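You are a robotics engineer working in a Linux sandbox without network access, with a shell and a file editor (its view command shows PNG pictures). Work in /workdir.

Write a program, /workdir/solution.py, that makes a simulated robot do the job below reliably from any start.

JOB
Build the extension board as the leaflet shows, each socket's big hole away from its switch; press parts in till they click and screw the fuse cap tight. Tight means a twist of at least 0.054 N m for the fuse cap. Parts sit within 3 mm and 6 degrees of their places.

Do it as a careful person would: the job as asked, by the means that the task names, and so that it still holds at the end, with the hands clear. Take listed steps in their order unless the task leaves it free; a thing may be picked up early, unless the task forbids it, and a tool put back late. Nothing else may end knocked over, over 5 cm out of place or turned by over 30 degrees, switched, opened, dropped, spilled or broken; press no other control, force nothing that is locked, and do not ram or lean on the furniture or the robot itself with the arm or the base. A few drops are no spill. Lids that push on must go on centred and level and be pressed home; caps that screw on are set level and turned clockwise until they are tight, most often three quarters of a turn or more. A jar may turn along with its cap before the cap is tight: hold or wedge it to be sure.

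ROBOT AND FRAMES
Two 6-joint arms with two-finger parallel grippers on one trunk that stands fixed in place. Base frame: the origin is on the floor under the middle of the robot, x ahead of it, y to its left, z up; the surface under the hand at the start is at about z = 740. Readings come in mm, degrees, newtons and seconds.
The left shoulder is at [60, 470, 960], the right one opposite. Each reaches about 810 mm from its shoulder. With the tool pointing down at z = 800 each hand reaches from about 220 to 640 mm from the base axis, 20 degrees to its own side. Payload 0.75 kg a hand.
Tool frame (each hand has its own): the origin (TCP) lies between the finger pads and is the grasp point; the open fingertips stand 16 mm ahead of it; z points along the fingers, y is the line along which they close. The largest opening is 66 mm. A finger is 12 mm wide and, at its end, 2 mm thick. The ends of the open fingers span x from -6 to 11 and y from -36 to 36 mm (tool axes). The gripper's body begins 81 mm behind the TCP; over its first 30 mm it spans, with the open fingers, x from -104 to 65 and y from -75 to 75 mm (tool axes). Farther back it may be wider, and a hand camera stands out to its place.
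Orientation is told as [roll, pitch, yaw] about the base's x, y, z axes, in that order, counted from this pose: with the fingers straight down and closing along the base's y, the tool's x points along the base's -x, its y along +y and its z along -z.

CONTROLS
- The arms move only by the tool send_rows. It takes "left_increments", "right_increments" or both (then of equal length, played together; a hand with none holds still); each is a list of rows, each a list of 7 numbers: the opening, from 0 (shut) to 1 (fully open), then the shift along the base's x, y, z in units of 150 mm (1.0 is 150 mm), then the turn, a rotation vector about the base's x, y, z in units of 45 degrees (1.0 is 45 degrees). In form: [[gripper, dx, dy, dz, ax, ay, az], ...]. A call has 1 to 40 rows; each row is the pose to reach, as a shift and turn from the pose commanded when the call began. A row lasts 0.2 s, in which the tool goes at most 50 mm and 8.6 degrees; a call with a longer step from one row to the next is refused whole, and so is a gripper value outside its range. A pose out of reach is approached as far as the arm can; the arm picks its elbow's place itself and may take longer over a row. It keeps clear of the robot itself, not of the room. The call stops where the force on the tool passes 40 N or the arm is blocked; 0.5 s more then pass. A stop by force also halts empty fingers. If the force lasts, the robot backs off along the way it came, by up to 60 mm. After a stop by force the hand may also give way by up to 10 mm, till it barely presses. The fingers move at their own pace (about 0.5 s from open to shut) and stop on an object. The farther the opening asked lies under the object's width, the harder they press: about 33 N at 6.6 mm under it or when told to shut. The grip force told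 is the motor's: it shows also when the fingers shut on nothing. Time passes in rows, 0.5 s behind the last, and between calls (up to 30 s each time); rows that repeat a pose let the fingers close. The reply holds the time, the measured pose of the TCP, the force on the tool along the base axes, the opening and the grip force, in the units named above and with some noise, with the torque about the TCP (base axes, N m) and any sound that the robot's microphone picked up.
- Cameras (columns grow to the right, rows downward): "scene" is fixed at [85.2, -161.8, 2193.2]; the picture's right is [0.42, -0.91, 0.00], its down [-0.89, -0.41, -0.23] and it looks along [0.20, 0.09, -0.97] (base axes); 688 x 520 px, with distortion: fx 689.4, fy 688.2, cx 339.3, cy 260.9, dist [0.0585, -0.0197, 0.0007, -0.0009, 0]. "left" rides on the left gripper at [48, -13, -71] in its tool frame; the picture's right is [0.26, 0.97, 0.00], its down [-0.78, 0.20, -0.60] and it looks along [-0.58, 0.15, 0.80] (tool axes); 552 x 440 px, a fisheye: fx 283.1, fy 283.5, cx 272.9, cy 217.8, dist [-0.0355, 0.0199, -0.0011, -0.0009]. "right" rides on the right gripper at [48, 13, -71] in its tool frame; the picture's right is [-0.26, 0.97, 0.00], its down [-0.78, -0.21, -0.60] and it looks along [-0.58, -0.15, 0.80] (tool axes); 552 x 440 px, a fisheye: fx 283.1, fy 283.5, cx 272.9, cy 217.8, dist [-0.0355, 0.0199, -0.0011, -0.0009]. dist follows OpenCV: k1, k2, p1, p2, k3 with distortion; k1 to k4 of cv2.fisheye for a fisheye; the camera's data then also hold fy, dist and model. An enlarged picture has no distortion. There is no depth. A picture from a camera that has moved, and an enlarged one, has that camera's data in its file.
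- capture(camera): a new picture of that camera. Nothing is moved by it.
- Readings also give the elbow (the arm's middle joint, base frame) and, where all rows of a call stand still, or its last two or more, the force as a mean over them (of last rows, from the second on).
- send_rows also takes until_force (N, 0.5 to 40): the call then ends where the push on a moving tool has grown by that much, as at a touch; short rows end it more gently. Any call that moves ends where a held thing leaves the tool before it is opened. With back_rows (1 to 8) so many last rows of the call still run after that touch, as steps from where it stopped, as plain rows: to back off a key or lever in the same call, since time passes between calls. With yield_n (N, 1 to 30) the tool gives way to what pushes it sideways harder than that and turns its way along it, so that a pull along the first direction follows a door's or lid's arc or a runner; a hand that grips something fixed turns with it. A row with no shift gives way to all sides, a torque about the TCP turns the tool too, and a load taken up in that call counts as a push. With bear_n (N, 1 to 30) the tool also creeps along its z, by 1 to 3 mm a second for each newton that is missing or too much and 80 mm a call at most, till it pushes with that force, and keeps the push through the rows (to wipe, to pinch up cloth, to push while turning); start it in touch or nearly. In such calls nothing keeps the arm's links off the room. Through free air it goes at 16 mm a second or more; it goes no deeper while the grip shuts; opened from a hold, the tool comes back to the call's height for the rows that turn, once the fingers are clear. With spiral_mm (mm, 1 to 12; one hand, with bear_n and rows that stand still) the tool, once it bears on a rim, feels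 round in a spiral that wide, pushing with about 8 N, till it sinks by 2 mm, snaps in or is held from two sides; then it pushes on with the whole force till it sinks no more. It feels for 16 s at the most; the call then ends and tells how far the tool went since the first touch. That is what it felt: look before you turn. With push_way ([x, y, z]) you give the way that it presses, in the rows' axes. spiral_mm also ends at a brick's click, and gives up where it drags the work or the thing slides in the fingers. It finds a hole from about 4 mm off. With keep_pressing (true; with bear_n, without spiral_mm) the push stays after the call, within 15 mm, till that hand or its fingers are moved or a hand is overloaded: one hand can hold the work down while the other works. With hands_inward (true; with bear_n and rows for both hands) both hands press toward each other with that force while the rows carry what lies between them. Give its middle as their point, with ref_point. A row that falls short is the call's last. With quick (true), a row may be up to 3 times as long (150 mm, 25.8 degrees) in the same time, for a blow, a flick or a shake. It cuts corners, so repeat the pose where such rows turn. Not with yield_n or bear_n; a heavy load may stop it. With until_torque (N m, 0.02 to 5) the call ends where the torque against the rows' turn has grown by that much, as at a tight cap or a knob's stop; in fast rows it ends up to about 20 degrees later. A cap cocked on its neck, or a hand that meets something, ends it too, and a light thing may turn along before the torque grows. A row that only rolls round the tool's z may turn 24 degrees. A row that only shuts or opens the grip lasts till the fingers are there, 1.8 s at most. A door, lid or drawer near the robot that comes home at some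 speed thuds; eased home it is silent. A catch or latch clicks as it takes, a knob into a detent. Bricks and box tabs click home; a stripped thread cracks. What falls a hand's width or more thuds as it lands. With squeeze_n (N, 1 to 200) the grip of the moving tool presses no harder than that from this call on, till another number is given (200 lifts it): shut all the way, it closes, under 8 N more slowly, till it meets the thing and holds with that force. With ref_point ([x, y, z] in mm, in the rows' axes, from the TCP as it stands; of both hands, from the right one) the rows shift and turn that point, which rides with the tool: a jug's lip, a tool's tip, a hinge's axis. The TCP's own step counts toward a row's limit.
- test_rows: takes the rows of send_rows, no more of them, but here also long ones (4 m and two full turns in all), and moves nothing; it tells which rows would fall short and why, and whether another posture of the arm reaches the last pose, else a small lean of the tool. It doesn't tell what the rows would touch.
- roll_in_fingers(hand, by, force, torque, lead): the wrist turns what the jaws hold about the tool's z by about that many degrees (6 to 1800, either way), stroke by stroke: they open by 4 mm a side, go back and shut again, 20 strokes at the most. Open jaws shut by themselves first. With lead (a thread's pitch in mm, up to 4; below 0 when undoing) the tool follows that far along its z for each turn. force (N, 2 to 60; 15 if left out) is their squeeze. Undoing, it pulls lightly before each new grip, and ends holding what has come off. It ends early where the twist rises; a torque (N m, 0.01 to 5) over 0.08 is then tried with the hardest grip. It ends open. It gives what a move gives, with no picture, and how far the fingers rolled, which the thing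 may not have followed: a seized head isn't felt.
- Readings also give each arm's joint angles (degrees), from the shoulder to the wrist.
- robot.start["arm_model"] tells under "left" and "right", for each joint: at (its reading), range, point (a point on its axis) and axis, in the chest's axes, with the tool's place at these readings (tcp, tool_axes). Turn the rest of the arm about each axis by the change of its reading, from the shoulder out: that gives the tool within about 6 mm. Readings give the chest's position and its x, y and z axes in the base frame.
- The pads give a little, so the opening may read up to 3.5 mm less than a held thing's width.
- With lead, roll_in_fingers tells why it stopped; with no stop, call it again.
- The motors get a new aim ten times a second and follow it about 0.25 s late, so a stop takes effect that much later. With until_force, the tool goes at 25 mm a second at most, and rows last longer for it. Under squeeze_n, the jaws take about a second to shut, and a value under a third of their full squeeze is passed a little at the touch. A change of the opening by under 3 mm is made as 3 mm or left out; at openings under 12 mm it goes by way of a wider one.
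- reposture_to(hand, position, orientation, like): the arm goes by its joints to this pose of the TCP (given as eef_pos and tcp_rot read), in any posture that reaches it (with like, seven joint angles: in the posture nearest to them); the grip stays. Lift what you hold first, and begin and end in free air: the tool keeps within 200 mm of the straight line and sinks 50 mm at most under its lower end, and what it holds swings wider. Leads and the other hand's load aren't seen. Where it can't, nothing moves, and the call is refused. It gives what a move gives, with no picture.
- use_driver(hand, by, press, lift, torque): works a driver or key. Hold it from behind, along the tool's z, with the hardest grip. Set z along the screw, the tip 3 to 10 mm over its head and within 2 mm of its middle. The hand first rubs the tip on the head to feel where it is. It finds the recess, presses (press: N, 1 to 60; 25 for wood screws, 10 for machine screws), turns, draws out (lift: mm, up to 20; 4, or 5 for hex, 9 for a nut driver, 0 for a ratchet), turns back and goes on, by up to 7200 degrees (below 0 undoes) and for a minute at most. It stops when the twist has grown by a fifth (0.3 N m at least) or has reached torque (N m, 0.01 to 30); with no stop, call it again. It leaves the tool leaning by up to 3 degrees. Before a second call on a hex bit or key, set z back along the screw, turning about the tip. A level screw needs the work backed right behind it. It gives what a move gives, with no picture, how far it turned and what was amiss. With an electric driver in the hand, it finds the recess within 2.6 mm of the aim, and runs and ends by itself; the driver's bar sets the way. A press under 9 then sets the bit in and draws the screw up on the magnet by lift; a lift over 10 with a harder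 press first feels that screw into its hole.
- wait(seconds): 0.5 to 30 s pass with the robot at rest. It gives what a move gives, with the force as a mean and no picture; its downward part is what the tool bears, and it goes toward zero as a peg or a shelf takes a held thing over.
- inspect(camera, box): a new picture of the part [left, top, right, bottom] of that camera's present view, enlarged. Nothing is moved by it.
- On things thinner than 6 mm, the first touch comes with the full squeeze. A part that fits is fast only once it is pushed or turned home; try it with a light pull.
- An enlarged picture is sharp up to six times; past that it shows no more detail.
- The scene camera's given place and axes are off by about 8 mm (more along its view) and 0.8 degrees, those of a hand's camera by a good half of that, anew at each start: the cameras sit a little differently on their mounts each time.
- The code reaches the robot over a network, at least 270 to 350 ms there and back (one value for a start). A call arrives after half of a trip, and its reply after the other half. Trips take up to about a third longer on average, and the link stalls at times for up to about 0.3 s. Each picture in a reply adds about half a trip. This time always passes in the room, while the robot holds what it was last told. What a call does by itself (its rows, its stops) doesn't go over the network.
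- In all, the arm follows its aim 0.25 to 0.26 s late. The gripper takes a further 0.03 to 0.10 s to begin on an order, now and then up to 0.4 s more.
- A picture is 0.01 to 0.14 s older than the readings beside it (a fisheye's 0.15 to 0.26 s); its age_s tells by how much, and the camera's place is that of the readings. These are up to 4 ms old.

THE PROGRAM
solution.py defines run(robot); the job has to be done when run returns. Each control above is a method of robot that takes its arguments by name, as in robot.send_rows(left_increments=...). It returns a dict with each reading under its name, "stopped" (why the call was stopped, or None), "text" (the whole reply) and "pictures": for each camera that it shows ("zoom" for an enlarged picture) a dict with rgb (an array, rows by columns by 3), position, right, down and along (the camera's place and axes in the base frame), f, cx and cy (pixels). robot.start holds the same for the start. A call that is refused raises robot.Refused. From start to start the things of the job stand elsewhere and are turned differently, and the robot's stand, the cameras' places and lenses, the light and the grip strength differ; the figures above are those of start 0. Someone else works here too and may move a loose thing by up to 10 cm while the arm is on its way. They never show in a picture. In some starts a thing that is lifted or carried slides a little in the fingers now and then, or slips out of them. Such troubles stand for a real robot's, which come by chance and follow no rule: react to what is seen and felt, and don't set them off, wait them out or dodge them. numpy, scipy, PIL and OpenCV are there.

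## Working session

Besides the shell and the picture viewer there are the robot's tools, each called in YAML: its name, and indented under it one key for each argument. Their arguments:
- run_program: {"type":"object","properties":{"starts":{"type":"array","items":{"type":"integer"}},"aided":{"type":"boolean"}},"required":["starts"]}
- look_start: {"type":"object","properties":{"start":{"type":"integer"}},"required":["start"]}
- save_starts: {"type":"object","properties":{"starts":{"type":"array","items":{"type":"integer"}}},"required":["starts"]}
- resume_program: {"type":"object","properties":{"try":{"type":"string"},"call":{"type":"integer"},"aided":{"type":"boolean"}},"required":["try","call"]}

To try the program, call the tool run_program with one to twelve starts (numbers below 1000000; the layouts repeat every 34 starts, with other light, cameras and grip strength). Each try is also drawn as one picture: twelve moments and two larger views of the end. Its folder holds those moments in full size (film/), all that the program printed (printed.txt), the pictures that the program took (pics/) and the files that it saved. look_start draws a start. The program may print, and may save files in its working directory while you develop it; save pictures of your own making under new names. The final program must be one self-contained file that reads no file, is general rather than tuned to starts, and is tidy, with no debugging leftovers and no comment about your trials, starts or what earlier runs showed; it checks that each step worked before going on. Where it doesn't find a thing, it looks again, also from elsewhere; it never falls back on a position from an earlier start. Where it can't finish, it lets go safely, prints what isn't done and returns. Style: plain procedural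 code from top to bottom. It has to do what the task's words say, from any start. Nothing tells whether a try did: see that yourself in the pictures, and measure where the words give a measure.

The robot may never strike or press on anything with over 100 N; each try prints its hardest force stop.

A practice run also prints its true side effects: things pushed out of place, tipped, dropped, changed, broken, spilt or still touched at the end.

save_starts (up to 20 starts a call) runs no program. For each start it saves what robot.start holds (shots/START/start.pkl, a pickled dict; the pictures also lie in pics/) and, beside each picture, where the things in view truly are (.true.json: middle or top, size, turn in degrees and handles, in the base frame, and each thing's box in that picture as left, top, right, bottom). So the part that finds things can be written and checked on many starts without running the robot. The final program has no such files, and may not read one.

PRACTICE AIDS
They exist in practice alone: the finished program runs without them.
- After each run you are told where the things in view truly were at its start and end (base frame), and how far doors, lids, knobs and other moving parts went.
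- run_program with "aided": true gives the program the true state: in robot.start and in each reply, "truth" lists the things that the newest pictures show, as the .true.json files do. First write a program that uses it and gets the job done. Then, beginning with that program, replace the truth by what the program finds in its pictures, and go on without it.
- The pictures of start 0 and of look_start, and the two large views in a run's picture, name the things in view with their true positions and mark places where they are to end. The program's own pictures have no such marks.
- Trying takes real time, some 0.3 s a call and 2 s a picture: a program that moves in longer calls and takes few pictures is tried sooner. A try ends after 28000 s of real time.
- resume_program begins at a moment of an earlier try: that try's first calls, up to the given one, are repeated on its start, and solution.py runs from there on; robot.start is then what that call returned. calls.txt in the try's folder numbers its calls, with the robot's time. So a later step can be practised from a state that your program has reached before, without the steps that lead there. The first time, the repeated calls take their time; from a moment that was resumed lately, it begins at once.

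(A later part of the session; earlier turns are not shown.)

```bash
cd /workdir && ls && wc -l src/*.py && cat build.sh && cat dev/dbg.py && cat dev/ed.py
```

```text
__pycache__
build.sh
dev
mont.py
pics
runs
shots
solution.py
src
src_old
start0
v
   124 src/00_base.py
    87 src/10_shapes.py
    99 src/15_parts.py
   255 src/20_vision.py
   138 src/30_arms.py
   107 src/40_looking.py
   214 src/45_finding.py
    95 src/50_clearance.py
   149 src/55_moving.py
    70 src/60_calibrating.py
   140 src/65_planning.py
   120 src/70_surveying.py
   130 src/75_handling.py
   226 src/80_inserting.py
    58 src/85_screwing.py
    99 src/90_main.py
  2111 total
#!/bin/bash
cd /workdir; cat src/[0-9]*.py dev/tracing.py "$@" > solution.py; python3 -m py_compile solution.py
def off(world,arm,place): 
    P=inv(world['board']['pose']@place)@held_pose(arm);return np.r_[P[:3,3],rotvec(P[:3,:3])]
def cstate(world,arm,place,sg):
    F=FEET[arm['held']['kind']];a,b=F['size'];guide=F['guide']
    M=inv(world['board']['pose']@place)@held_pose(arm);c=np.r_[sg*(a,b)/2,0]
    p=apply(M,c)-c
    return np.r_[p[:2]*np.sign(sg)*np.sign(F['spare']),guide-p[2],rotvec(M[:3,:3])]
_scene_tiles=scene_tiles
def scene_tiles(world):
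    tiles=_scene_tiles(world)
    if not os.path.exists('tiles.pkl'): pickle.dump([{k:v for k,v in t.items() if k!='smooth'} for t in tiles],open('tiles.pkl','wb'))
    return tiles
def sub(f,a,b):
    f='/workdir/src/'+f if '/' not in f else f
    s=open(f).read();assert s.count(a)==1,(f,a,s.count(a));open(f,'w').write(s.replace(a,b))
def between(f,a,b,new):
    f='/workdir/src/'+f if '/' not in f else f
    s=open(f).read();i=s.index(a);j=s.index(b,i+1) if b else len(s);open(f,'w').write(s[:i]+new+s[j:])
```

```bash
cd /workdir && cat src/00_base.py src/10_shapes.py src/15_parts.py
```

```text
"""Builds the extension board with two arms.

Every part is found by fitting a small solid model to enlarged pictures. The scene camera
gives the map of the table; the hand cameras guide each grasp and each insertion.
Lengths are in mm, angles in degrees, and poses are 4 x 4 matrices in the base frame.
"""
import cv2
import numpy as np
from scipy.linalg import block_diag
from scipy.spatial.transform import Rotation

cv2.setNumThreads(1)

DEG = np.pi / 180
TABLE = 740.0
HANDS = ("left", "right")
UP = np.array([0.0, 0.0, 1.0])


class Setback(Exception):
    """Something didn't go as planned: the hands are cleared and the table is looked over afresh."""


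# ---------------------------------------------------------------- poses

def rot(vector):
    """Rotation matrix of a rotation vector in degrees."""
    return cv2.Rodrigues(np.asarray(vector, float) * DEG)[0]


def rotvec(R):
    return Rotation.from_matrix(R).as_rotvec() / DEG


def turn(axis, angle):
    """Rotation about one axis. Like the functions below it, it also takes whole arrays."""
    angle = np.asarray(angle) * DEG
    R = np.zeros((*angle.shape, 3, 3))
    i, j = (axis + 1) % 3, (axis + 2) % 3
    R[..., axis, axis] = 1
    R[..., i, i] = R[..., j, j] = np.cos(angle)
    R[..., j, i] = np.sin(angle)
    R[..., i, j] = -R[..., j, i]
    return R


def rx(angle):
    return turn(0, angle)


def ry(angle):
    return turn(1, angle)


def rz(angle):
    return turn(2, angle)


def pose(R=np.eye(3), p=(0, 0, 0)):
    T = np.zeros((*np.broadcast_shapes(R.shape[:-2], np.shape(p)[:-1]), 4, 4))
    T[..., :3, :3], T[..., :3, 3], T[..., 3, 3] = R, p, 1
    return T


def at(x, y, z, yaw=0.0):
    return pose(rz(yaw), (x, y, z))


def inv(T):
    R = T[..., :3, :3].swapaxes(-1, -2)
    return pose(R, -(R @ T[..., :3, 3:])[..., 0])


def apply(T, points):
    return np.asarray(points, float) @ T[..., :3, :3].swapaxes(-1, -2) + (T[:, None, :3, 3] if T.ndim > 2 else T[:3, 3])


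def shifted(T, shift):
    return pose(T[..., :3, :3], T[..., :3, 3] + shift)


def raised(T, height):
    return shifted(T, np.multiply.outer(height, UP))


def nudged(T, twist):
    """T shifted by twist[:3] and turned about its own origin by twist[3:], in base axes."""
    return pose(rot(twist[3:]) @ T[:3, :3], T[:3, 3] + twist[:3])


def twist_to(A, B):
    """The twist that nudges A onto B."""
    return np.r_[B[:3, 3] - A[:3, 3], rotvec(B[:3, :3] @ A[:3, :3].T)]


def norm(vector):
    return float(np.linalg.norm(vector))


def angle_between(a, b):
    return np.arctan2(norm(np.cross(a, b)), np.dot(a, b)) / DEG


def wrap(angle):
    return (angle + 180) % 360 - 180


def heading(vector):
    vector = np.asarray(vector)
    return np.arctan2(vector[..., 1], vector[..., 0]) / DEG


def lever(offset):
    """Carries a twist about one point over to a point that lies at this offset from it."""
    L = np.eye(6)
    L[:3, 3:] = np.cross(np.eye(3), offset).T * DEG
    return L


def spread(shift, turn):
    """Covariance of a pose from the standard deviations of its shift and its turn."""
    return np.diag(np.r_[np.broadcast_to(shift, 3), np.broadcast_to(turn, 3)] ** 2.0)


# ---------------------------------------------------------------- solid models

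NEAR = 12.0
COLOURS = {name: np.array(rgb, float) for name, rgb in {
    "table": (125, 125, 123), "shaded table": (103, 103, 102), "white": (210, 205, 195), "ivory": (185, 181, 168),
    "floor": (156, 152, 140), "shade": (68, 67, 63), "clip": (165, 160, 147), "grey": (135, 135, 135),
    "dark": (45, 46, 46), "black": (28, 28, 28), "steel": (170, 168, 165), "red": (175, 45, 36),
    "rocker": (155, 48, 42), "green": (52, 140, 65), "blue": (58, 110, 180), "orange": (195, 108, 38),
    "brass": (120, 92, 28), "wood": (146, 108, 66)}.items()}
OPPONENT = np.array([[0.58, 1.0, 0.6], [0.58, -1.0, 0.6], [0.58, 0.0, -1.2]], np.float32)


def rectangle(length, width, x=0.0, y=0.0, radius=0.0):
    corners = []
    for k, (sx, sy) in enumerate(((1, 1), (-1, 1), (-1, -1), (1, -1))):
        for angle in np.linspace(0, 90, 4 if radius > 2 else 2) if radius else (0,):
            corners.append((x + sx * (length / 2 - radius) + radius * np.cos((90 * k + angle) * DEG),
                            y + sy * (width / 2 - radius) + radius * np.sin((90 * k + angle) * DEG)))
    return np.array(corners)


def circle(diameter, x=0.0, y=0.0):
    angles = np.arange(24) * 15 * DEG
    return np.c_[np.cos(angles), np.sin(angles)] * diameter * 0.503 + (x, y)


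def level(outline, z):
    return np.c_[outline, np.full(len(outline), z)]


def patch(outline, z, colour):
    """A printed mark: one face that looks upward. A face is (rings, colour, starts a surface)."""
    return [([level(outline, z + 0.1)], colour, True)]


def walls(low, high, colour):
    """The faces between two rings; those that meet at a slight angle make one surface."""
    faces = []
    for k in range(len(low)):
        j = (k + 1) % len(low)
        corner = angle_between(low[k] - low[k - 1], low[j] - low[k]) > 35
        faces.append(([np.array([low[k], low[j], high[j], high[k]])], colour, corner or k == 0))
    return faces


def prism(outline, bottom, top, colour, holes=()):
    rings = [outline] + [hole[::-1] for hole in holes]
    faces = [([level(ring, top) for ring in rings], colour, True),
             ([level(ring[::-1], bottom) for ring in rings], colour, True)]
    for ring in rings:
        faces += walls(level(ring, bottom), level(ring, top), colour)
    return faces


def lathe(profile, x=0.0, y=0.0):
    """A round part from (diameter, height, colour of the face that ends there), going up its outside."""
    rings = [level(circle(diameter, x, y), z) for diameter, z, _ in profile]
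    faces = [([rings[0][::-1]], profile[0][2], True), ([rings[-1]], profile[-1][2], True)]
    for low, high, (diameter, z, colour) in zip(rings, rings[1:], profile[1:]):
        if low[0, 2] == z:
            faces.append(([low, high[::-1]] if low[0, 0] > high[0, 0] else [high[::-1], low], colour, True))
        else:
            faces += walls(low, high, colour)
    return faces


def placed(faces, T):
    return [([apply(T, ring) for ring in rings], colour, new) for rings, colour, new in faces]


def solid(faces):
    """Packs faces into the arrays that are drawn."""
    points, slices, normals, count = [], [], [], 0
    for rings, _, _ in faces:
        normal = np.cross(rings[0], np.roll(rings[0], -1, 0)).sum(0)
        normals.append(normal / norm(normal))
        slices.append([])
        for ring in rings:
            slices[-1].append(slice(count, count + len(ring)))
            points.append(ring)
            count += len(ring)
    return {"points": np.vstack(points), "rings": slices, "normals": np.array(normals),
            "starts": np.array([rings[0].start for rings in slices]),
            "colours": np.array([COLOURS[colour] for _, colour, _ in faces]),
            "surfaces": np.cumsum([new for _, _, new in faces]) - 1}


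# ---------------------------------------------------------------- the parts
# The board's frame has its origin under the middle of the shell, x along its length away from the
# surge guard and y toward the sockets. Each part's frame has its origin under its middle.

COLUMNS = (-56, -4, 48, 100)
RAIL_PLACES = {"live rail": (-27, "red"), "neutral rail": (0, "dark"), "earth rail": (27, "green")}
SHELL_WALL = prism(rectangle(268, 112, radius=4.8), 0, 34, "ivory", [rectangle(260.3, 104.3)])


def shell_faces():
    faces = SHELL_WALL + prism(rectangle(260.8, 104.8), 0.5, 6, "floor")
    for y, colour in RAIL_PLACES.values():
        faces += patch(rectangle(168, 12, 20, y), 6, colour)
        for end in (1, -1):
            faces += prism(rectangle(3, 18.5, 20 + end * 102, y), 6, 13, "clip")
            for side in (1, -1):
                faces += prism(rectangle(14, 2.8, 20 + end * 93.7, y + side * 8), 6, 13, "clip")
    faces += prism(rectangle(30.7, 46.5, -108), 6, 11.6, "clip", [rectangle(25, 41, -108)])
    return faces + patch(rectangle(22, 36, -108), 6, "orange")


def rail_faces(colour):
    faces = prism(rectangle(200, 12), 0, 3.5, colour) + prism(rectangle(196, 7.7), 3.5, 15.3, colour)
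    faces += patch(rectangle(188, 2.2), 15.3, "brass")
    for k in range(4):
        faces += prism(rectangle(9, 5.4, (k - 1.5) * 52), 15.3, 16, "brass")
    return faces


def plate_holes(socket, switch, charger, holder, lamp):
    holes = [rectangle(*charger, -106, 24), circle(holder, -113, -30), circle(lamp, -86, -30)]
    for x in COLUMNS:
        holes += [rectangle(*socket, x, 24), rectangle(*switch, x, -30)]
    return holes


def module_faces(body, head, colour):
    """The edges are slightly rounded, so the boxes are drawn a trifle smaller than they are."""
    return (prism(rectangle(*np.subtract(body, 0.4)), 0.1, 16, "dark")
            + prism(rectangle(*np.subtract(head, 0.2), radius=1.1), 16, 27.9, colour))


def charger_faces():
    faces = module_faces((18, 40), (22, 45), "grey")
    for y in (9.5, -9.5):
        faces += patch(rectangle(7, 13.6, 0, y), 27.9, "white") + patch(rectangle(5.4, 12, 0, y), 28, "black")
    return faces


FUSE_IN_BLOCK = at(55, 0, 4)


def block_faces():
    return prism(rectangle(159.8, 35.8, radius=1.5), 0, 16, "wood",
                 [circle(11.4, -55), circle(15.2, 0), circle(8.3, 55)])


# Sections of a finger in the tool's frame: z, its span in x, and its span outward from the pad.
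FINGER = np.array([(16, -2.2, 7.8, 0, 1.7), (-14, -13.4, 13.5, 3.1, 15.6), (-35, -30, 26, 4, 25),
                   (-80, -33, 28, 4, 30)])


def finger_faces(opening):
    """The two fingers in the tool's frame, a little larger than they are."""
    faces = []
    for side in (1, -1):
        rings = []
        for z, x0, x1, y0, y1 in FINGER + (1, -1.2, 1.2, -0.8, 1):
            low, high = sorted((side * (opening / 2 + y0), side * (opening / 2 + y1)))
            rings.append(np.array([(x1, high, z), (x0, high, z), (x0, low, z), (x1, low, z)]))
        faces += [([rings[0]], "black", True)]
        for end, root in zip(rings, rings[1:]):
            faces += walls(root, end, "black")
    return faces


FACES = {
    "shell": shell_faces(),
    **{name: rail_faces(colour) for name, (_, colour) in RAIL_PLACES.items()},
    "surge guard": prism(rectangle(23.8, 39.8, radius=1.2), 0.1, 15.9, "orange"),
    "frame": prism(rectangle(268, 112, radius=4.5), 5, 11, "dark",
                   plate_holes((37, 41), (19, 26), (19, 41), 15, 11)),
    "charger": charger_faces(),
    "socket": module_faces((36, 40), (44, 45), "white") + patch(circle(8.3, 0, 11.7), 27.9, "black")
    + patch(circle(5.9, 9.5, -10.5), 27.9, "black") + patch(circle(5.9, -9.5, -10.5), 27.9, "black"),
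    "switch": module_faces((18, 25), (22, 30), "white") + prism(rectangle(15.8, 23.8), 27.9, 28.9, "rocker"),
    "holder": lathe([(11.6, 0, "dark"), (14, 1.2, "dark"), (14, 16, "dark"), (19.6, 16, "dark"), (19.6, 28, "dark"),
                     (12.1, 28, "dark"), (12.1, 36, "brass")]) + patch(circle(7), 36, "black"),
    "lamp": lathe([(8.2, 0, "dark"), (10, 1, "dark"), (10, 16, "dark"), (14, 16, "green"), (14, 28.4, "green"),
                   (11.1, 30, "green")]),
    "cover": prism(rectangle(268, 112, radius=4.8), 0, 10, "blue",
                   plate_holes((45.4, 46.4), (23.4, 31.4), (23.4, 46.4), 21, 15)),
    "fuse": prism(circle(6), 0, 32, "steel"),
    "cap": lathe([(22.3, 0, "dark"), (22.3, 22.3, "dark"), (20.4, 23.3, "dark")]),
    "block": block_faces(),
}
MODELS = {name: solid(faces) for name, faces in FACES.items()}
```

```bash
cd /workdir && cat src/20_vision.py src/30_arms.py
```

```text
# ---------------------------------------------------------------- drawing and fitting models

def project(picture, points):
    """Pixels and depths of points in the base frame."""
    X = apply(inv(picture["pose"]), points)
    depth = np.maximum(X[..., 2], 1e-3)
    return picture["f"] * X[..., :2] / depth[..., None] + picture["centre"], X[..., 2]


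def clip_near(ring):
    """The part of a polygon (camera frame) that lies in front of the camera."""
    ahead = ring[:, 2] > NEAR
    if ahead.all() or not ahead.any():
        return ring[ahead]
    kept = []
    for a, b in zip(ring, np.roll(ring, -1, 0)):
        if a[2] > NEAR:
            kept.append(a)
        if (a[2] > NEAR) != (b[2] > NEAR):
            kept.append(a + (b - a) * (NEAR - a[2]) / (b[2] - a[2]))
    return np.array(kept)


def draw(picture, things, window):
    """Draws (model, pose) pairs: the inverse depth and the face number of each pixel.

    Also gives the colour, the thing and the surface of each face; face 0 is the background.
    """
    x0, y0, x1, y1 = window
    f, centre = picture["f"], picture["centre"] - (x0, y0)
    size = np.array([x1 - x0, y1 - y0])
    nearness = np.zeros(size[::-1], np.float32)
    faces = np.zeros(size[::-1], np.int32)
    ray_x, ray_y = ((np.arange(size[k], dtype=np.float32) - np.float32(centre[k])) / np.float32(f)
                    for k in (0, 1))
    colours, owners, surfaces = [COLOURS["shaded table"][None]], [[-1]], [[-1]]
    first = 1
    for number, (model, T) in enumerate(things):
        M = inv(picture["pose"]) @ T
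        X = apply(M, model["points"])
        normals = model["normals"] @ M[:3, :3].T
        starts = model["starts"]
        offsets = np.sum(normals * X[starts], 1)
        pixels = f * X[:, :2] / np.maximum(X[:, 2:], NEAR) + centre
        low, high = np.minimum.reduceat(pixels, starts), np.maximum.reduceat(pixels, starts)
        cut = np.minimum.reduceat(X[:, 2], starts) <= NEAR
        shown = (offsets < -0.02) & (np.maximum.reduceat(X[:, 2], starts) > NEAR)
        shown &= cut | ((high > 0).all(1) & (low < size).all(1))
        for k in np.flatnonzero(shown):
            if cut[k]:
                rings = [clip_near(X[ring]) for ring in model["rings"][k]]
                rings = [f * ring[:, :2] / ring[:, 2:] + centre for ring in rings if len(ring)]
                low[k], high[k] = rings[0].min(0), rings[0].max(0)
            else:
                rings = [pixels[ring] for ring in model["rings"][k]]
            left, top = max(int(low[k, 0]), 0), max(int(low[k, 1]), 0)
            right, bottom = min(int(high[k, 0]) + 2, size[0]), min(int(high[k, 1]) + 2, size[1])
            if right <= left or bottom <= top:
                continue
            mask = np.zeros((bottom - top, right - left), np.uint8)
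            cv2.fillPoly(mask, [np.rint((ring - (left, top)) * 16).astype(np.int32) for ring in rings],
                         1, shift=4)
            a, b, c = (normals[k] / offsets[k]).astype(np.float32)
            plane = (a * ray_x[left:right] + c) + (b * ray_y[top:bottom, None])
            np.minimum(plane, np.float32(1 / max(X[model["rings"][k][0], 2].min(), NEAR)), out=plane)
            front = mask.view(bool) & (plane > nearness[top:bottom, left:right])
            np.copyto(nearness[top:bottom, left:right], plane, where=front)
            np.copyto(faces[top:bottom, left:right], first + k, where=front)
        light = 0.47 + 0.53 * np.maximum(model["normals"] @ T[2, :3], -0.3)
        colours.append(model["colours"] * light[:, None])
        owners.append(np.full(len(starts), number))
        surfaces.append(model["surfaces"] + first)
        first += len(starts)
    return nearness, faces, np.vstack(colours), np.concatenate(owners), np.concatenate(surfaces)


def model_edges(picture, model, T, others=(), margin=0, count=500):
    """Points on the edges of a model that the picture should show, given what hides them.

    Gives the points (model frame), the edges' normals in the picture and the colours on the
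    side that each normal points away from and toward.
    """
    height, width = picture["rgb"].shape[:2]
    pixels, depth = project(picture, apply(T, model["points"]))
    low, high = np.array([-margin, -margin]), np.array([width + margin, height + margin])
    if depth.min() > NEAR:
        low, high = np.maximum(low, pixels.min(0) - 8), np.minimum(high, pixels.max(0) + 8)
    if (high - low < 12).any() or depth.max() < NEAR:
        return None
    window = (*low.astype(int), *high.astype(int))
    nearness, faces, colours, owners, surfaces = draw(picture, [(model, T), *others], window)
    surface = surfaces[faces]
    border = np.zeros(surface.shape, bool)
    border[:, :-1] = surface[:, 1:] != surface[:, :-1]
    across = np.zeros(surface.shape, bool)
    across[:-1] = surface[1:] != surface[:-1]
    border |= across
    border[:5], border[-5:], border[:, :5], border[:, -5:] = False, False, False, False
    v, u = np.nonzero(border)
    v2, u2 = v + across[v, u], u + ~across[v, u]
    second = nearness[v2, u2] > nearness[v, u]
    v, v2, u, u2 = (np.where(second, b, a) for a, b in ((v, v2), (v2, v), (u, u2), (u2, u)))
    own = np.flatnonzero(owners[faces[v, u]] == 0)
    rng = np.random.default_rng(0)
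    own = rng.permutation(own)[:4 * count]
    if len(own) < 10:
        return None
    v, u, v2, u2 = v[own], u[own], v2[own], u2[own]
    dy, dx = (grid.ravel() for grid in np.mgrid[-4:5, -4:5])
    weights = np.exp(-(dx ** 2 + dy ** 2) / 10.0)
    patch = surface[v[:, None] + dy.clip(-3, 3), u[:, None] + dx.clip(-3, 3)]
    inner, outer = patch == surface[v, u][:, None], patch == surface[v2, u2][:, None]
    normals = ((outer * 1.0 - inner) * weights) @ np.c_[dx, dy]
    length = np.linalg.norm(normals, axis=1)
    normals /= length[:, None] + 1e-9
    sides = []
    for way in (-2, 2):
        sides.append(faces[np.rint(v + way * normals[:, 1]).astype(int),
                           np.rint(u + way * normals[:, 0]).astype(int)])
    inside, outside = colours[sides[0]], colours[sides[1]]
    contrast = np.linalg.norm(outside - inside, axis=1) / np.linalg.norm(outside + inside + 30, axis=1)
    keep = np.flatnonzero((length > 12) & (contrast > 0.07))
    if len(keep) < 10:
        return None
    direction = (heading(normals[keep]) // 20 % 9).astype(int)
    keep = keep[np.argsort(rng.random(len(keep)) * np.bincount(direction)[direction] ** 0.6)[:count]]
    rays = np.c_[(np.c_[u, v] + window[:2] - picture["centre"]) / picture["f"], np.ones(len(u))]
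    points = apply(inv(T) @ picture["pose"], rays[keep] / nearness[v, u][keep, None])
    return {"points": points, "normals": normals[keep], "inside": inside[keep], "outside": outside[keep],
            "faint": contrast[keep] < 0.2}


def sample(image, pixels):
    pixels = pixels.astype(np.float32)
    return cv2.remap(image, pixels[..., 0], pixels[..., 1], cv2.INTER_LINEAR,
                     borderMode=cv2.BORDER_REPLICATE)


def edge_strength(before, after, edges):
    """How much a step in colour is like the expected one, from 0 to 1. Light can reverse a faint one."""
    expected = (edges["outside"] - edges["inside"]) @ OPPONENT
    expected /= np.linalg.norm(expected, axis=1, keepdims=True)
    step = (after - before) @ OPPONENT
    along = np.einsum("nkc,nc->nk", step, expected.astype(np.float32))
    along = np.maximum(along, along * np.float32(-0.6 * edges["faint"][:, None]))
    size = np.linalg.norm(step, axis=2) + 1e-3
    relative = along * (along / size) ** 2 / ((before + after).mean(2) + 40)
    return relative / (relative + 0.06), along


def find_edges(picture, edges, pixels, reach):
    """The best matching edge along each normal: its offset in pixels and its strength."""
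    steps = np.arange(-reach - 2, reach + 3)
    profile = sample(picture["smooth"], pixels[:, None] + edges["normals"][:, None] * steps[:, None])
    strength, slope = edge_strength(profile[:, :-2], profile[:, 2:], edges)
    peak = (slope[:, 1:-1] >= slope[:, :-2]) & (slope[:, 1:-1] > slope[:, 2:])
    merit = strength[:, 1:-1] * peak * np.exp(-0.7 * (steps[2:-2] / reach) ** 2)
    best = merit.argmax(1)
    rows = np.arange(len(best))
    a, b, c = (slope[rows, best + k] for k in range(3))
    offset = best - reach + 0.5 * (a - c) / np.minimum(a - 2 * b + c, -1e-6)
    height, width = picture["rgb"].shape[:2]
    seen = ((pixels > 3) & (pixels < (width - 4, height - 4))).all(1) & (profile.sum(2).min(1) > 1)
    found = seen & (merit[rows, best] > 0.1)
    return np.where(found, offset, 99.0), np.where(found, strength[rows, best + 1], 0.0), seen


def pixel_motion(picture, T, points):
    """Pixels of model points, and how they move with a twist of the model."""
    arms = points @ T[:3, :3].T
    pixels, depth = project(picture, arms + T[:3, 3])
    axes = picture["pose"][:3, :3].T
    slopes = (pixels - picture["centre"]) / picture["f"]
    by_shift = (axes[:2] - slopes[:, :, None] * axes[2]) * (picture["f"] / depth)[:, None, None]
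    return pixels, np.concatenate([by_shift, np.cross(arms[:, None], by_shift) * DEG], 2)


def refine(picture, model, T, prior, covariance, others=(), reaches=(12, 6, 3)):
    """Moves a model onto its edges in the picture; the prior holds what they leave open.

    A seventh unknown lets the model swell by a tenth of a mm, so that a small part's size says
    little about its distance.
    """
    stiffness = np.linalg.inv(block_diag(covariance, 0.1 ** 2))
    for reach in reaches:
        edges = model_edges(picture, model, T, others)
        if edges is None:
            return None
        for cutoff in np.geomspace(reach + 1, reach / 2 + 0.5, 5):
            pixels, motion = pixel_motion(picture, T, edges["points"])
            offset, strength, seen = find_edges(picture, edges, pixels, reach)
            J = np.einsum("nk,nkj->nj", edges["normals"], motion)
            zoom, outward = np.linalg.norm(J[:, :3], axis=1), pixels - pixels.mean(0)
            J = np.c_[J, np.sum(edges["normals"] * outward, 1) * zoom / np.sqrt(outward.var(0).sum())]
            weight = strength * np.maximum(1 - (offset / cutoff) ** 2, 0) ** 2
            weight *= min(1, 60 / len(weight)) / ((0.2 * reach) ** 2 + (0.1 * zoom) ** 2)
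            information = J.T @ (J * weight[:, None]) + stiffness
            pull = J.T @ (weight * offset) + stiffness[:, :6] @ twist_to(T, prior)
            T = nudged(T, np.linalg.solve(information, pull)[:6])
    return {**judge(picture, edges, T), "covariance": np.linalg.inv(information)[:6, :6]}


def judge(picture, edges, T):
    """Scores a pose by the share of the model's edges that the picture shows right there."""
    pixels, depth = project(picture, apply(T, edges["points"]))
    offset, strength, seen = find_edges(picture, edges, pixels, 3)
    matched = (np.abs(offset) < np.hypot(1.4, 0.18 * picture["f"] / depth)) * np.minimum(strength / 0.35, 1)
    return {"pose": T, "score": matched.sum() / max(seen.sum(), 10), "edges": edges, "matched": matched}


def rough_poses(picture, model, prior, covariance, others=(), count=3):
    """Tries many poses out of the prior's spread and gives the few that match best."""
    edges = model_edges(picture, model, prior, others, margin=40, count=120)
    if edges is None:
        return []
    pixels, motion = pixel_motion(picture, prior, edges["points"])
    J = np.einsum("nk,nkj->nj", edges["normals"], motion)
    root = np.linalg.cholesky(covariance)
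    _, sizes, axes = np.linalg.svd(J @ root / np.sqrt(len(J)), full_matrices=False)
    basis = root @ axes.T
    rng = np.random.default_rng(0)
    blur = float(np.clip(np.prod(np.maximum(sizes[:3], 3)) ** (1 / 3) / 2.5, 2.5, 12))
    tries = rng.normal(size=(2000, 6)) * np.where(sizes > blur, 1.25, 0.5)
    height, width = picture["rgb"].shape[:2]
    for _ in range(3):
        moved = pixels[:, None] + np.einsum("nkj,hj->nhk", motion @ basis, tries)
        side = edges["normals"][:, None] * blur
        strength = edge_strength(sample(picture["smooth"], moved - side),
                                 sample(picture["smooth"], moved + side), edges)[0]
        seen = ((moved > 0) & (moved < (width, height))).all(2)
        merit = np.where(seen, strength, 0.2).mean(0) - 0.003 * (tries ** 2).sum(1)
        ranked = tries[np.argsort(-merit)]
        best = []
        while len(best) < 6 and len(ranked):
            best.append(ranked[0])
            ranked = ranked[np.linalg.norm((ranked - ranked[0]) * sizes, axis=1) > 1.5 * blur]
        jitter = rng.normal(size=(600, 6)) * np.minimum(0.7 * blur / (sizes + 1e-6), 0.7)
        jitter[:len(best)] = 0
        tries = np.resize(best, (600, 6)) + jitter
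        blur = max(0.55 * blur, 2.0)
    return [nudged(prior, basis @ z) for z in best[:count]]


def locate(picture, model, prior, covariance, others=(), good=0.8, reaches=(12, 6, 3)):
    """The pose of a model in a picture, near the prior; None if it is not in view."""
    fits = []
    for T in rough_poses(picture, model, prior, covariance, others):
        fit = refine(picture, model, T, prior, covariance, others, reaches)
        if fit:
            fits.append(fit)
            if fit["score"] > good:
                break
    return max(fits, key=lambda fit: fit["score"], default=None)


# ---------------------------------------------------------------- the arms
# Joint angles are those that the motors read. An arm's calibration turns them into true poses.
# The joints are soft, so a motor's aim has to lead the joint by its friction, sag and load.

SHOULDERS = {"left": np.array([60.0, 470.0, 960.0]), "right": np.array([60.0, -470.0, 960.0])}
UPPER_ARM = np.array([59.55, 0.0, 300.0])
FOREARM, WRIST = 300.0, 199.8
DOWN = np.diag([-1.0, 1.0, -1.0])
LOWEST = np.array([-165.0, -95.0, 22.0, -130.0, 16.0, -166.0])
HIGHEST = np.array([165.0, 66.0, 165.0, 130.0, 119.0, 166.0])
STIFFNESS = np.array([43.0, 265.0, 227.0, 10.0, 37.0, 10.0])
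FULL_OPENING = 66.0


def forward(hand, q):
    R = rz(q[..., 0]) @ ry(q[..., 1])
    p = SHOULDERS[hand] + R @ UPPER_ARM
    R = R @ ry(q[..., 2])
    p = p + R[..., 2] * FOREARM
    R = R @ rz(q[..., 3]) @ ry(q[..., 4]) @ rz(q[..., 5])
    return pose(R, p + R[..., 2] * WRIST)


def backward(hand, T):
    """The joint angles for a pose, with the elbow up; the arm is stretched if it is too far."""
    wrist = T[..., :3, 3] - T[..., :3, 2] * WRIST - SHOULDERS[hand]
    upper, crank = np.hypot(UPPER_ARM[0], UPPER_ARM[2]), np.arctan2(UPPER_ARM[0], UPPER_ARM[2])
    cosine = np.clip(((wrist ** 2).sum(-1) - upper ** 2 - FOREARM ** 2) / (2 * upper * FOREARM), -1, 1)
    bend = np.arccos(cosine)
    lean = (np.arctan2(np.hypot(wrist[..., 0], wrist[..., 1]), wrist[..., 2]) - crank
            - np.arctan2(FOREARM * np.sin(bend), upper + FOREARM * cosine))
    q = [heading(wrist), lean / DEG, (bend + crank) / DEG]
    M = ry(-q[1] - q[2]) @ rz(-q[0]) @ T[..., :3, :3]
    return np.stack(q + [heading(M[..., 2]), np.arccos(np.clip(M[..., 2, 2], -1, 1)) / DEG,
                         heading(M[..., 2, :2] * (-1, 1))], -1)


def leeway(q):
    """How far the joint angles lie within their ranges."""
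    return np.minimum(q - LOWEST, HIGHEST - q).min(-1)


def true_pose(arm, q):
    return arm["foot"] @ forward(arm["hand"], q + arm["offsets"])


def tool_pose(arm):
    return true_pose(arm, arm["joints"])


def held_pose(arm):
    return tool_pose(arm) @ arm["in hand"]


def joints_for(arm, T):
    return backward(arm["hand"], inv(arm["foot"]) @ T) - arm["offsets"]


def lag(q, way):
    """By how much the aims lead the joints while these move this way (-1 to 1 for each)."""
    load = 0.84 * np.sin((q[1] + 11) * DEG) + 0.62 * np.sin((q[1] + q[2]) * DEG)
    load += 0.07 * (ry(q[1] + q[2]) @ rz(q[3]) @ ry(q[4]))[0, 2]
    friction = np.array([0.15, 0.15 + 0.6 * abs(load), 0.36, 0.17, 0.21, 0.1])
    return np.array([0, -0.03 - load, -0.42, 0, 0, 0]) + friction * way


def strain(arm, q, point, force):
    """By how much the aims lead the joints while this point of the tool pushes with a force."""
    local = apply(inv(true_pose(arm, q)), point)
    motion = (apply(true_pose(arm, q + np.eye(6) * 0.01), local[None])[:, 0] - point) / (10 * DEG)
    return motion @ force / STIFFNESS / DEG


def given_pose(picture):
    axes = np.array([picture["right"], picture["down"], picture["along"]]).T
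    return pose(Rotation.from_matrix(axes).as_matrix(), picture["position"])


def read_pose(reply, hand):
    roll, pitch, yaw = reply[hand + "_tcp_rot"]
    return pose(rz(yaw) @ ry(pitch) @ rx(roll) @ DOWN, reply[hand + "_eef_pos"])


def take_readings(world, reply):
    for hand, arm in world["arms"].items():
        arm["joints"] = backward(hand, read_pose(reply, hand))
        arm["opening"] = reply[hand + "_opening"]
        arm["force"] = np.array(reply[hand + "_wrist_force"])
    return reply


def new_arm(start, hand):
    lens = start["pictures"][hand]
    return {"hand": hand, "offsets": np.zeros(6), "foot": np.eye(4), "lens error": np.eye(4), "lens": lens,
            "camera": inv(read_pose(start, hand)) @ given_pose(lens),
            "bias": np.zeros(6), "grip": FULL_OPENING, "held": None, "clicks": 0}


def reposture(world, arm, q):
    """Goes to joint angles through free air. Afterwards the commanded pose is known again."""
    T = forward(arm["hand"], q)
    sign = -1 if arm["hand"] == "left" else 1
    reply = world["robot"].reposture_to(
        hand=arm["hand"], position=T[:3, 3].tolist(),
        orientation=Rotation.from_matrix(T[:3, :3] @ DOWN).as_euler("xyz", degrees=True).tolist(),
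        like=[float(angle) for angle in (sign * q[0], q[1], 0, q[2], sign * q[3], q[4], sign * q[5])])
    arm.update(aim=q, target=q, way=np.zeros(6), unsure=False)
    return take_readings(world, reply)


def play(world, arm, aims, **options):
    """Sends the motors through these aims, one to a row or more where the step is long."""
    hand = arm["hand"]
    path = [arm["aim"]]
    for q in aims:
        count = 1
        while True:
            steps = np.linspace(path[-1], q, count + 1)
            poses = forward(hand, steps)
            twists = [twist_to(A, B) for A, B in zip(poses, poses[1:])]
            longest = max(max(norm(twist[:3]) / 46, norm(twist[3:]) / 8.2) for twist in twists)
            if longest <= 1:
                break
            count = max(count + 1, int(count * longest))
        path += list(steps[1:])
    for first in range(0, len(path) - 1, 40):
        poses = forward(hand, np.array(path[first:first + 41]))
        rows = [[arm["grip"] / FULL_OPENING, *(twist_to(poses[0], T) / np.repeat((150, 45), 3)).tolist()]
                for T in poses[1:]]
        reply = take_readings(world, world["robot"].send_rows(**{hand + "_increments": rows}, **options))
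        arm["aim"] = path[first + len(rows)]
        arm["clicks"] += reply["text"].count("snap")
        if reply["stopped"] or "out of reach" in reply["text"]:
            arm.update(aim=arm["joints"], target=arm["joints"], way=np.zeros(6), unsure=True)
            break
    return reply
```

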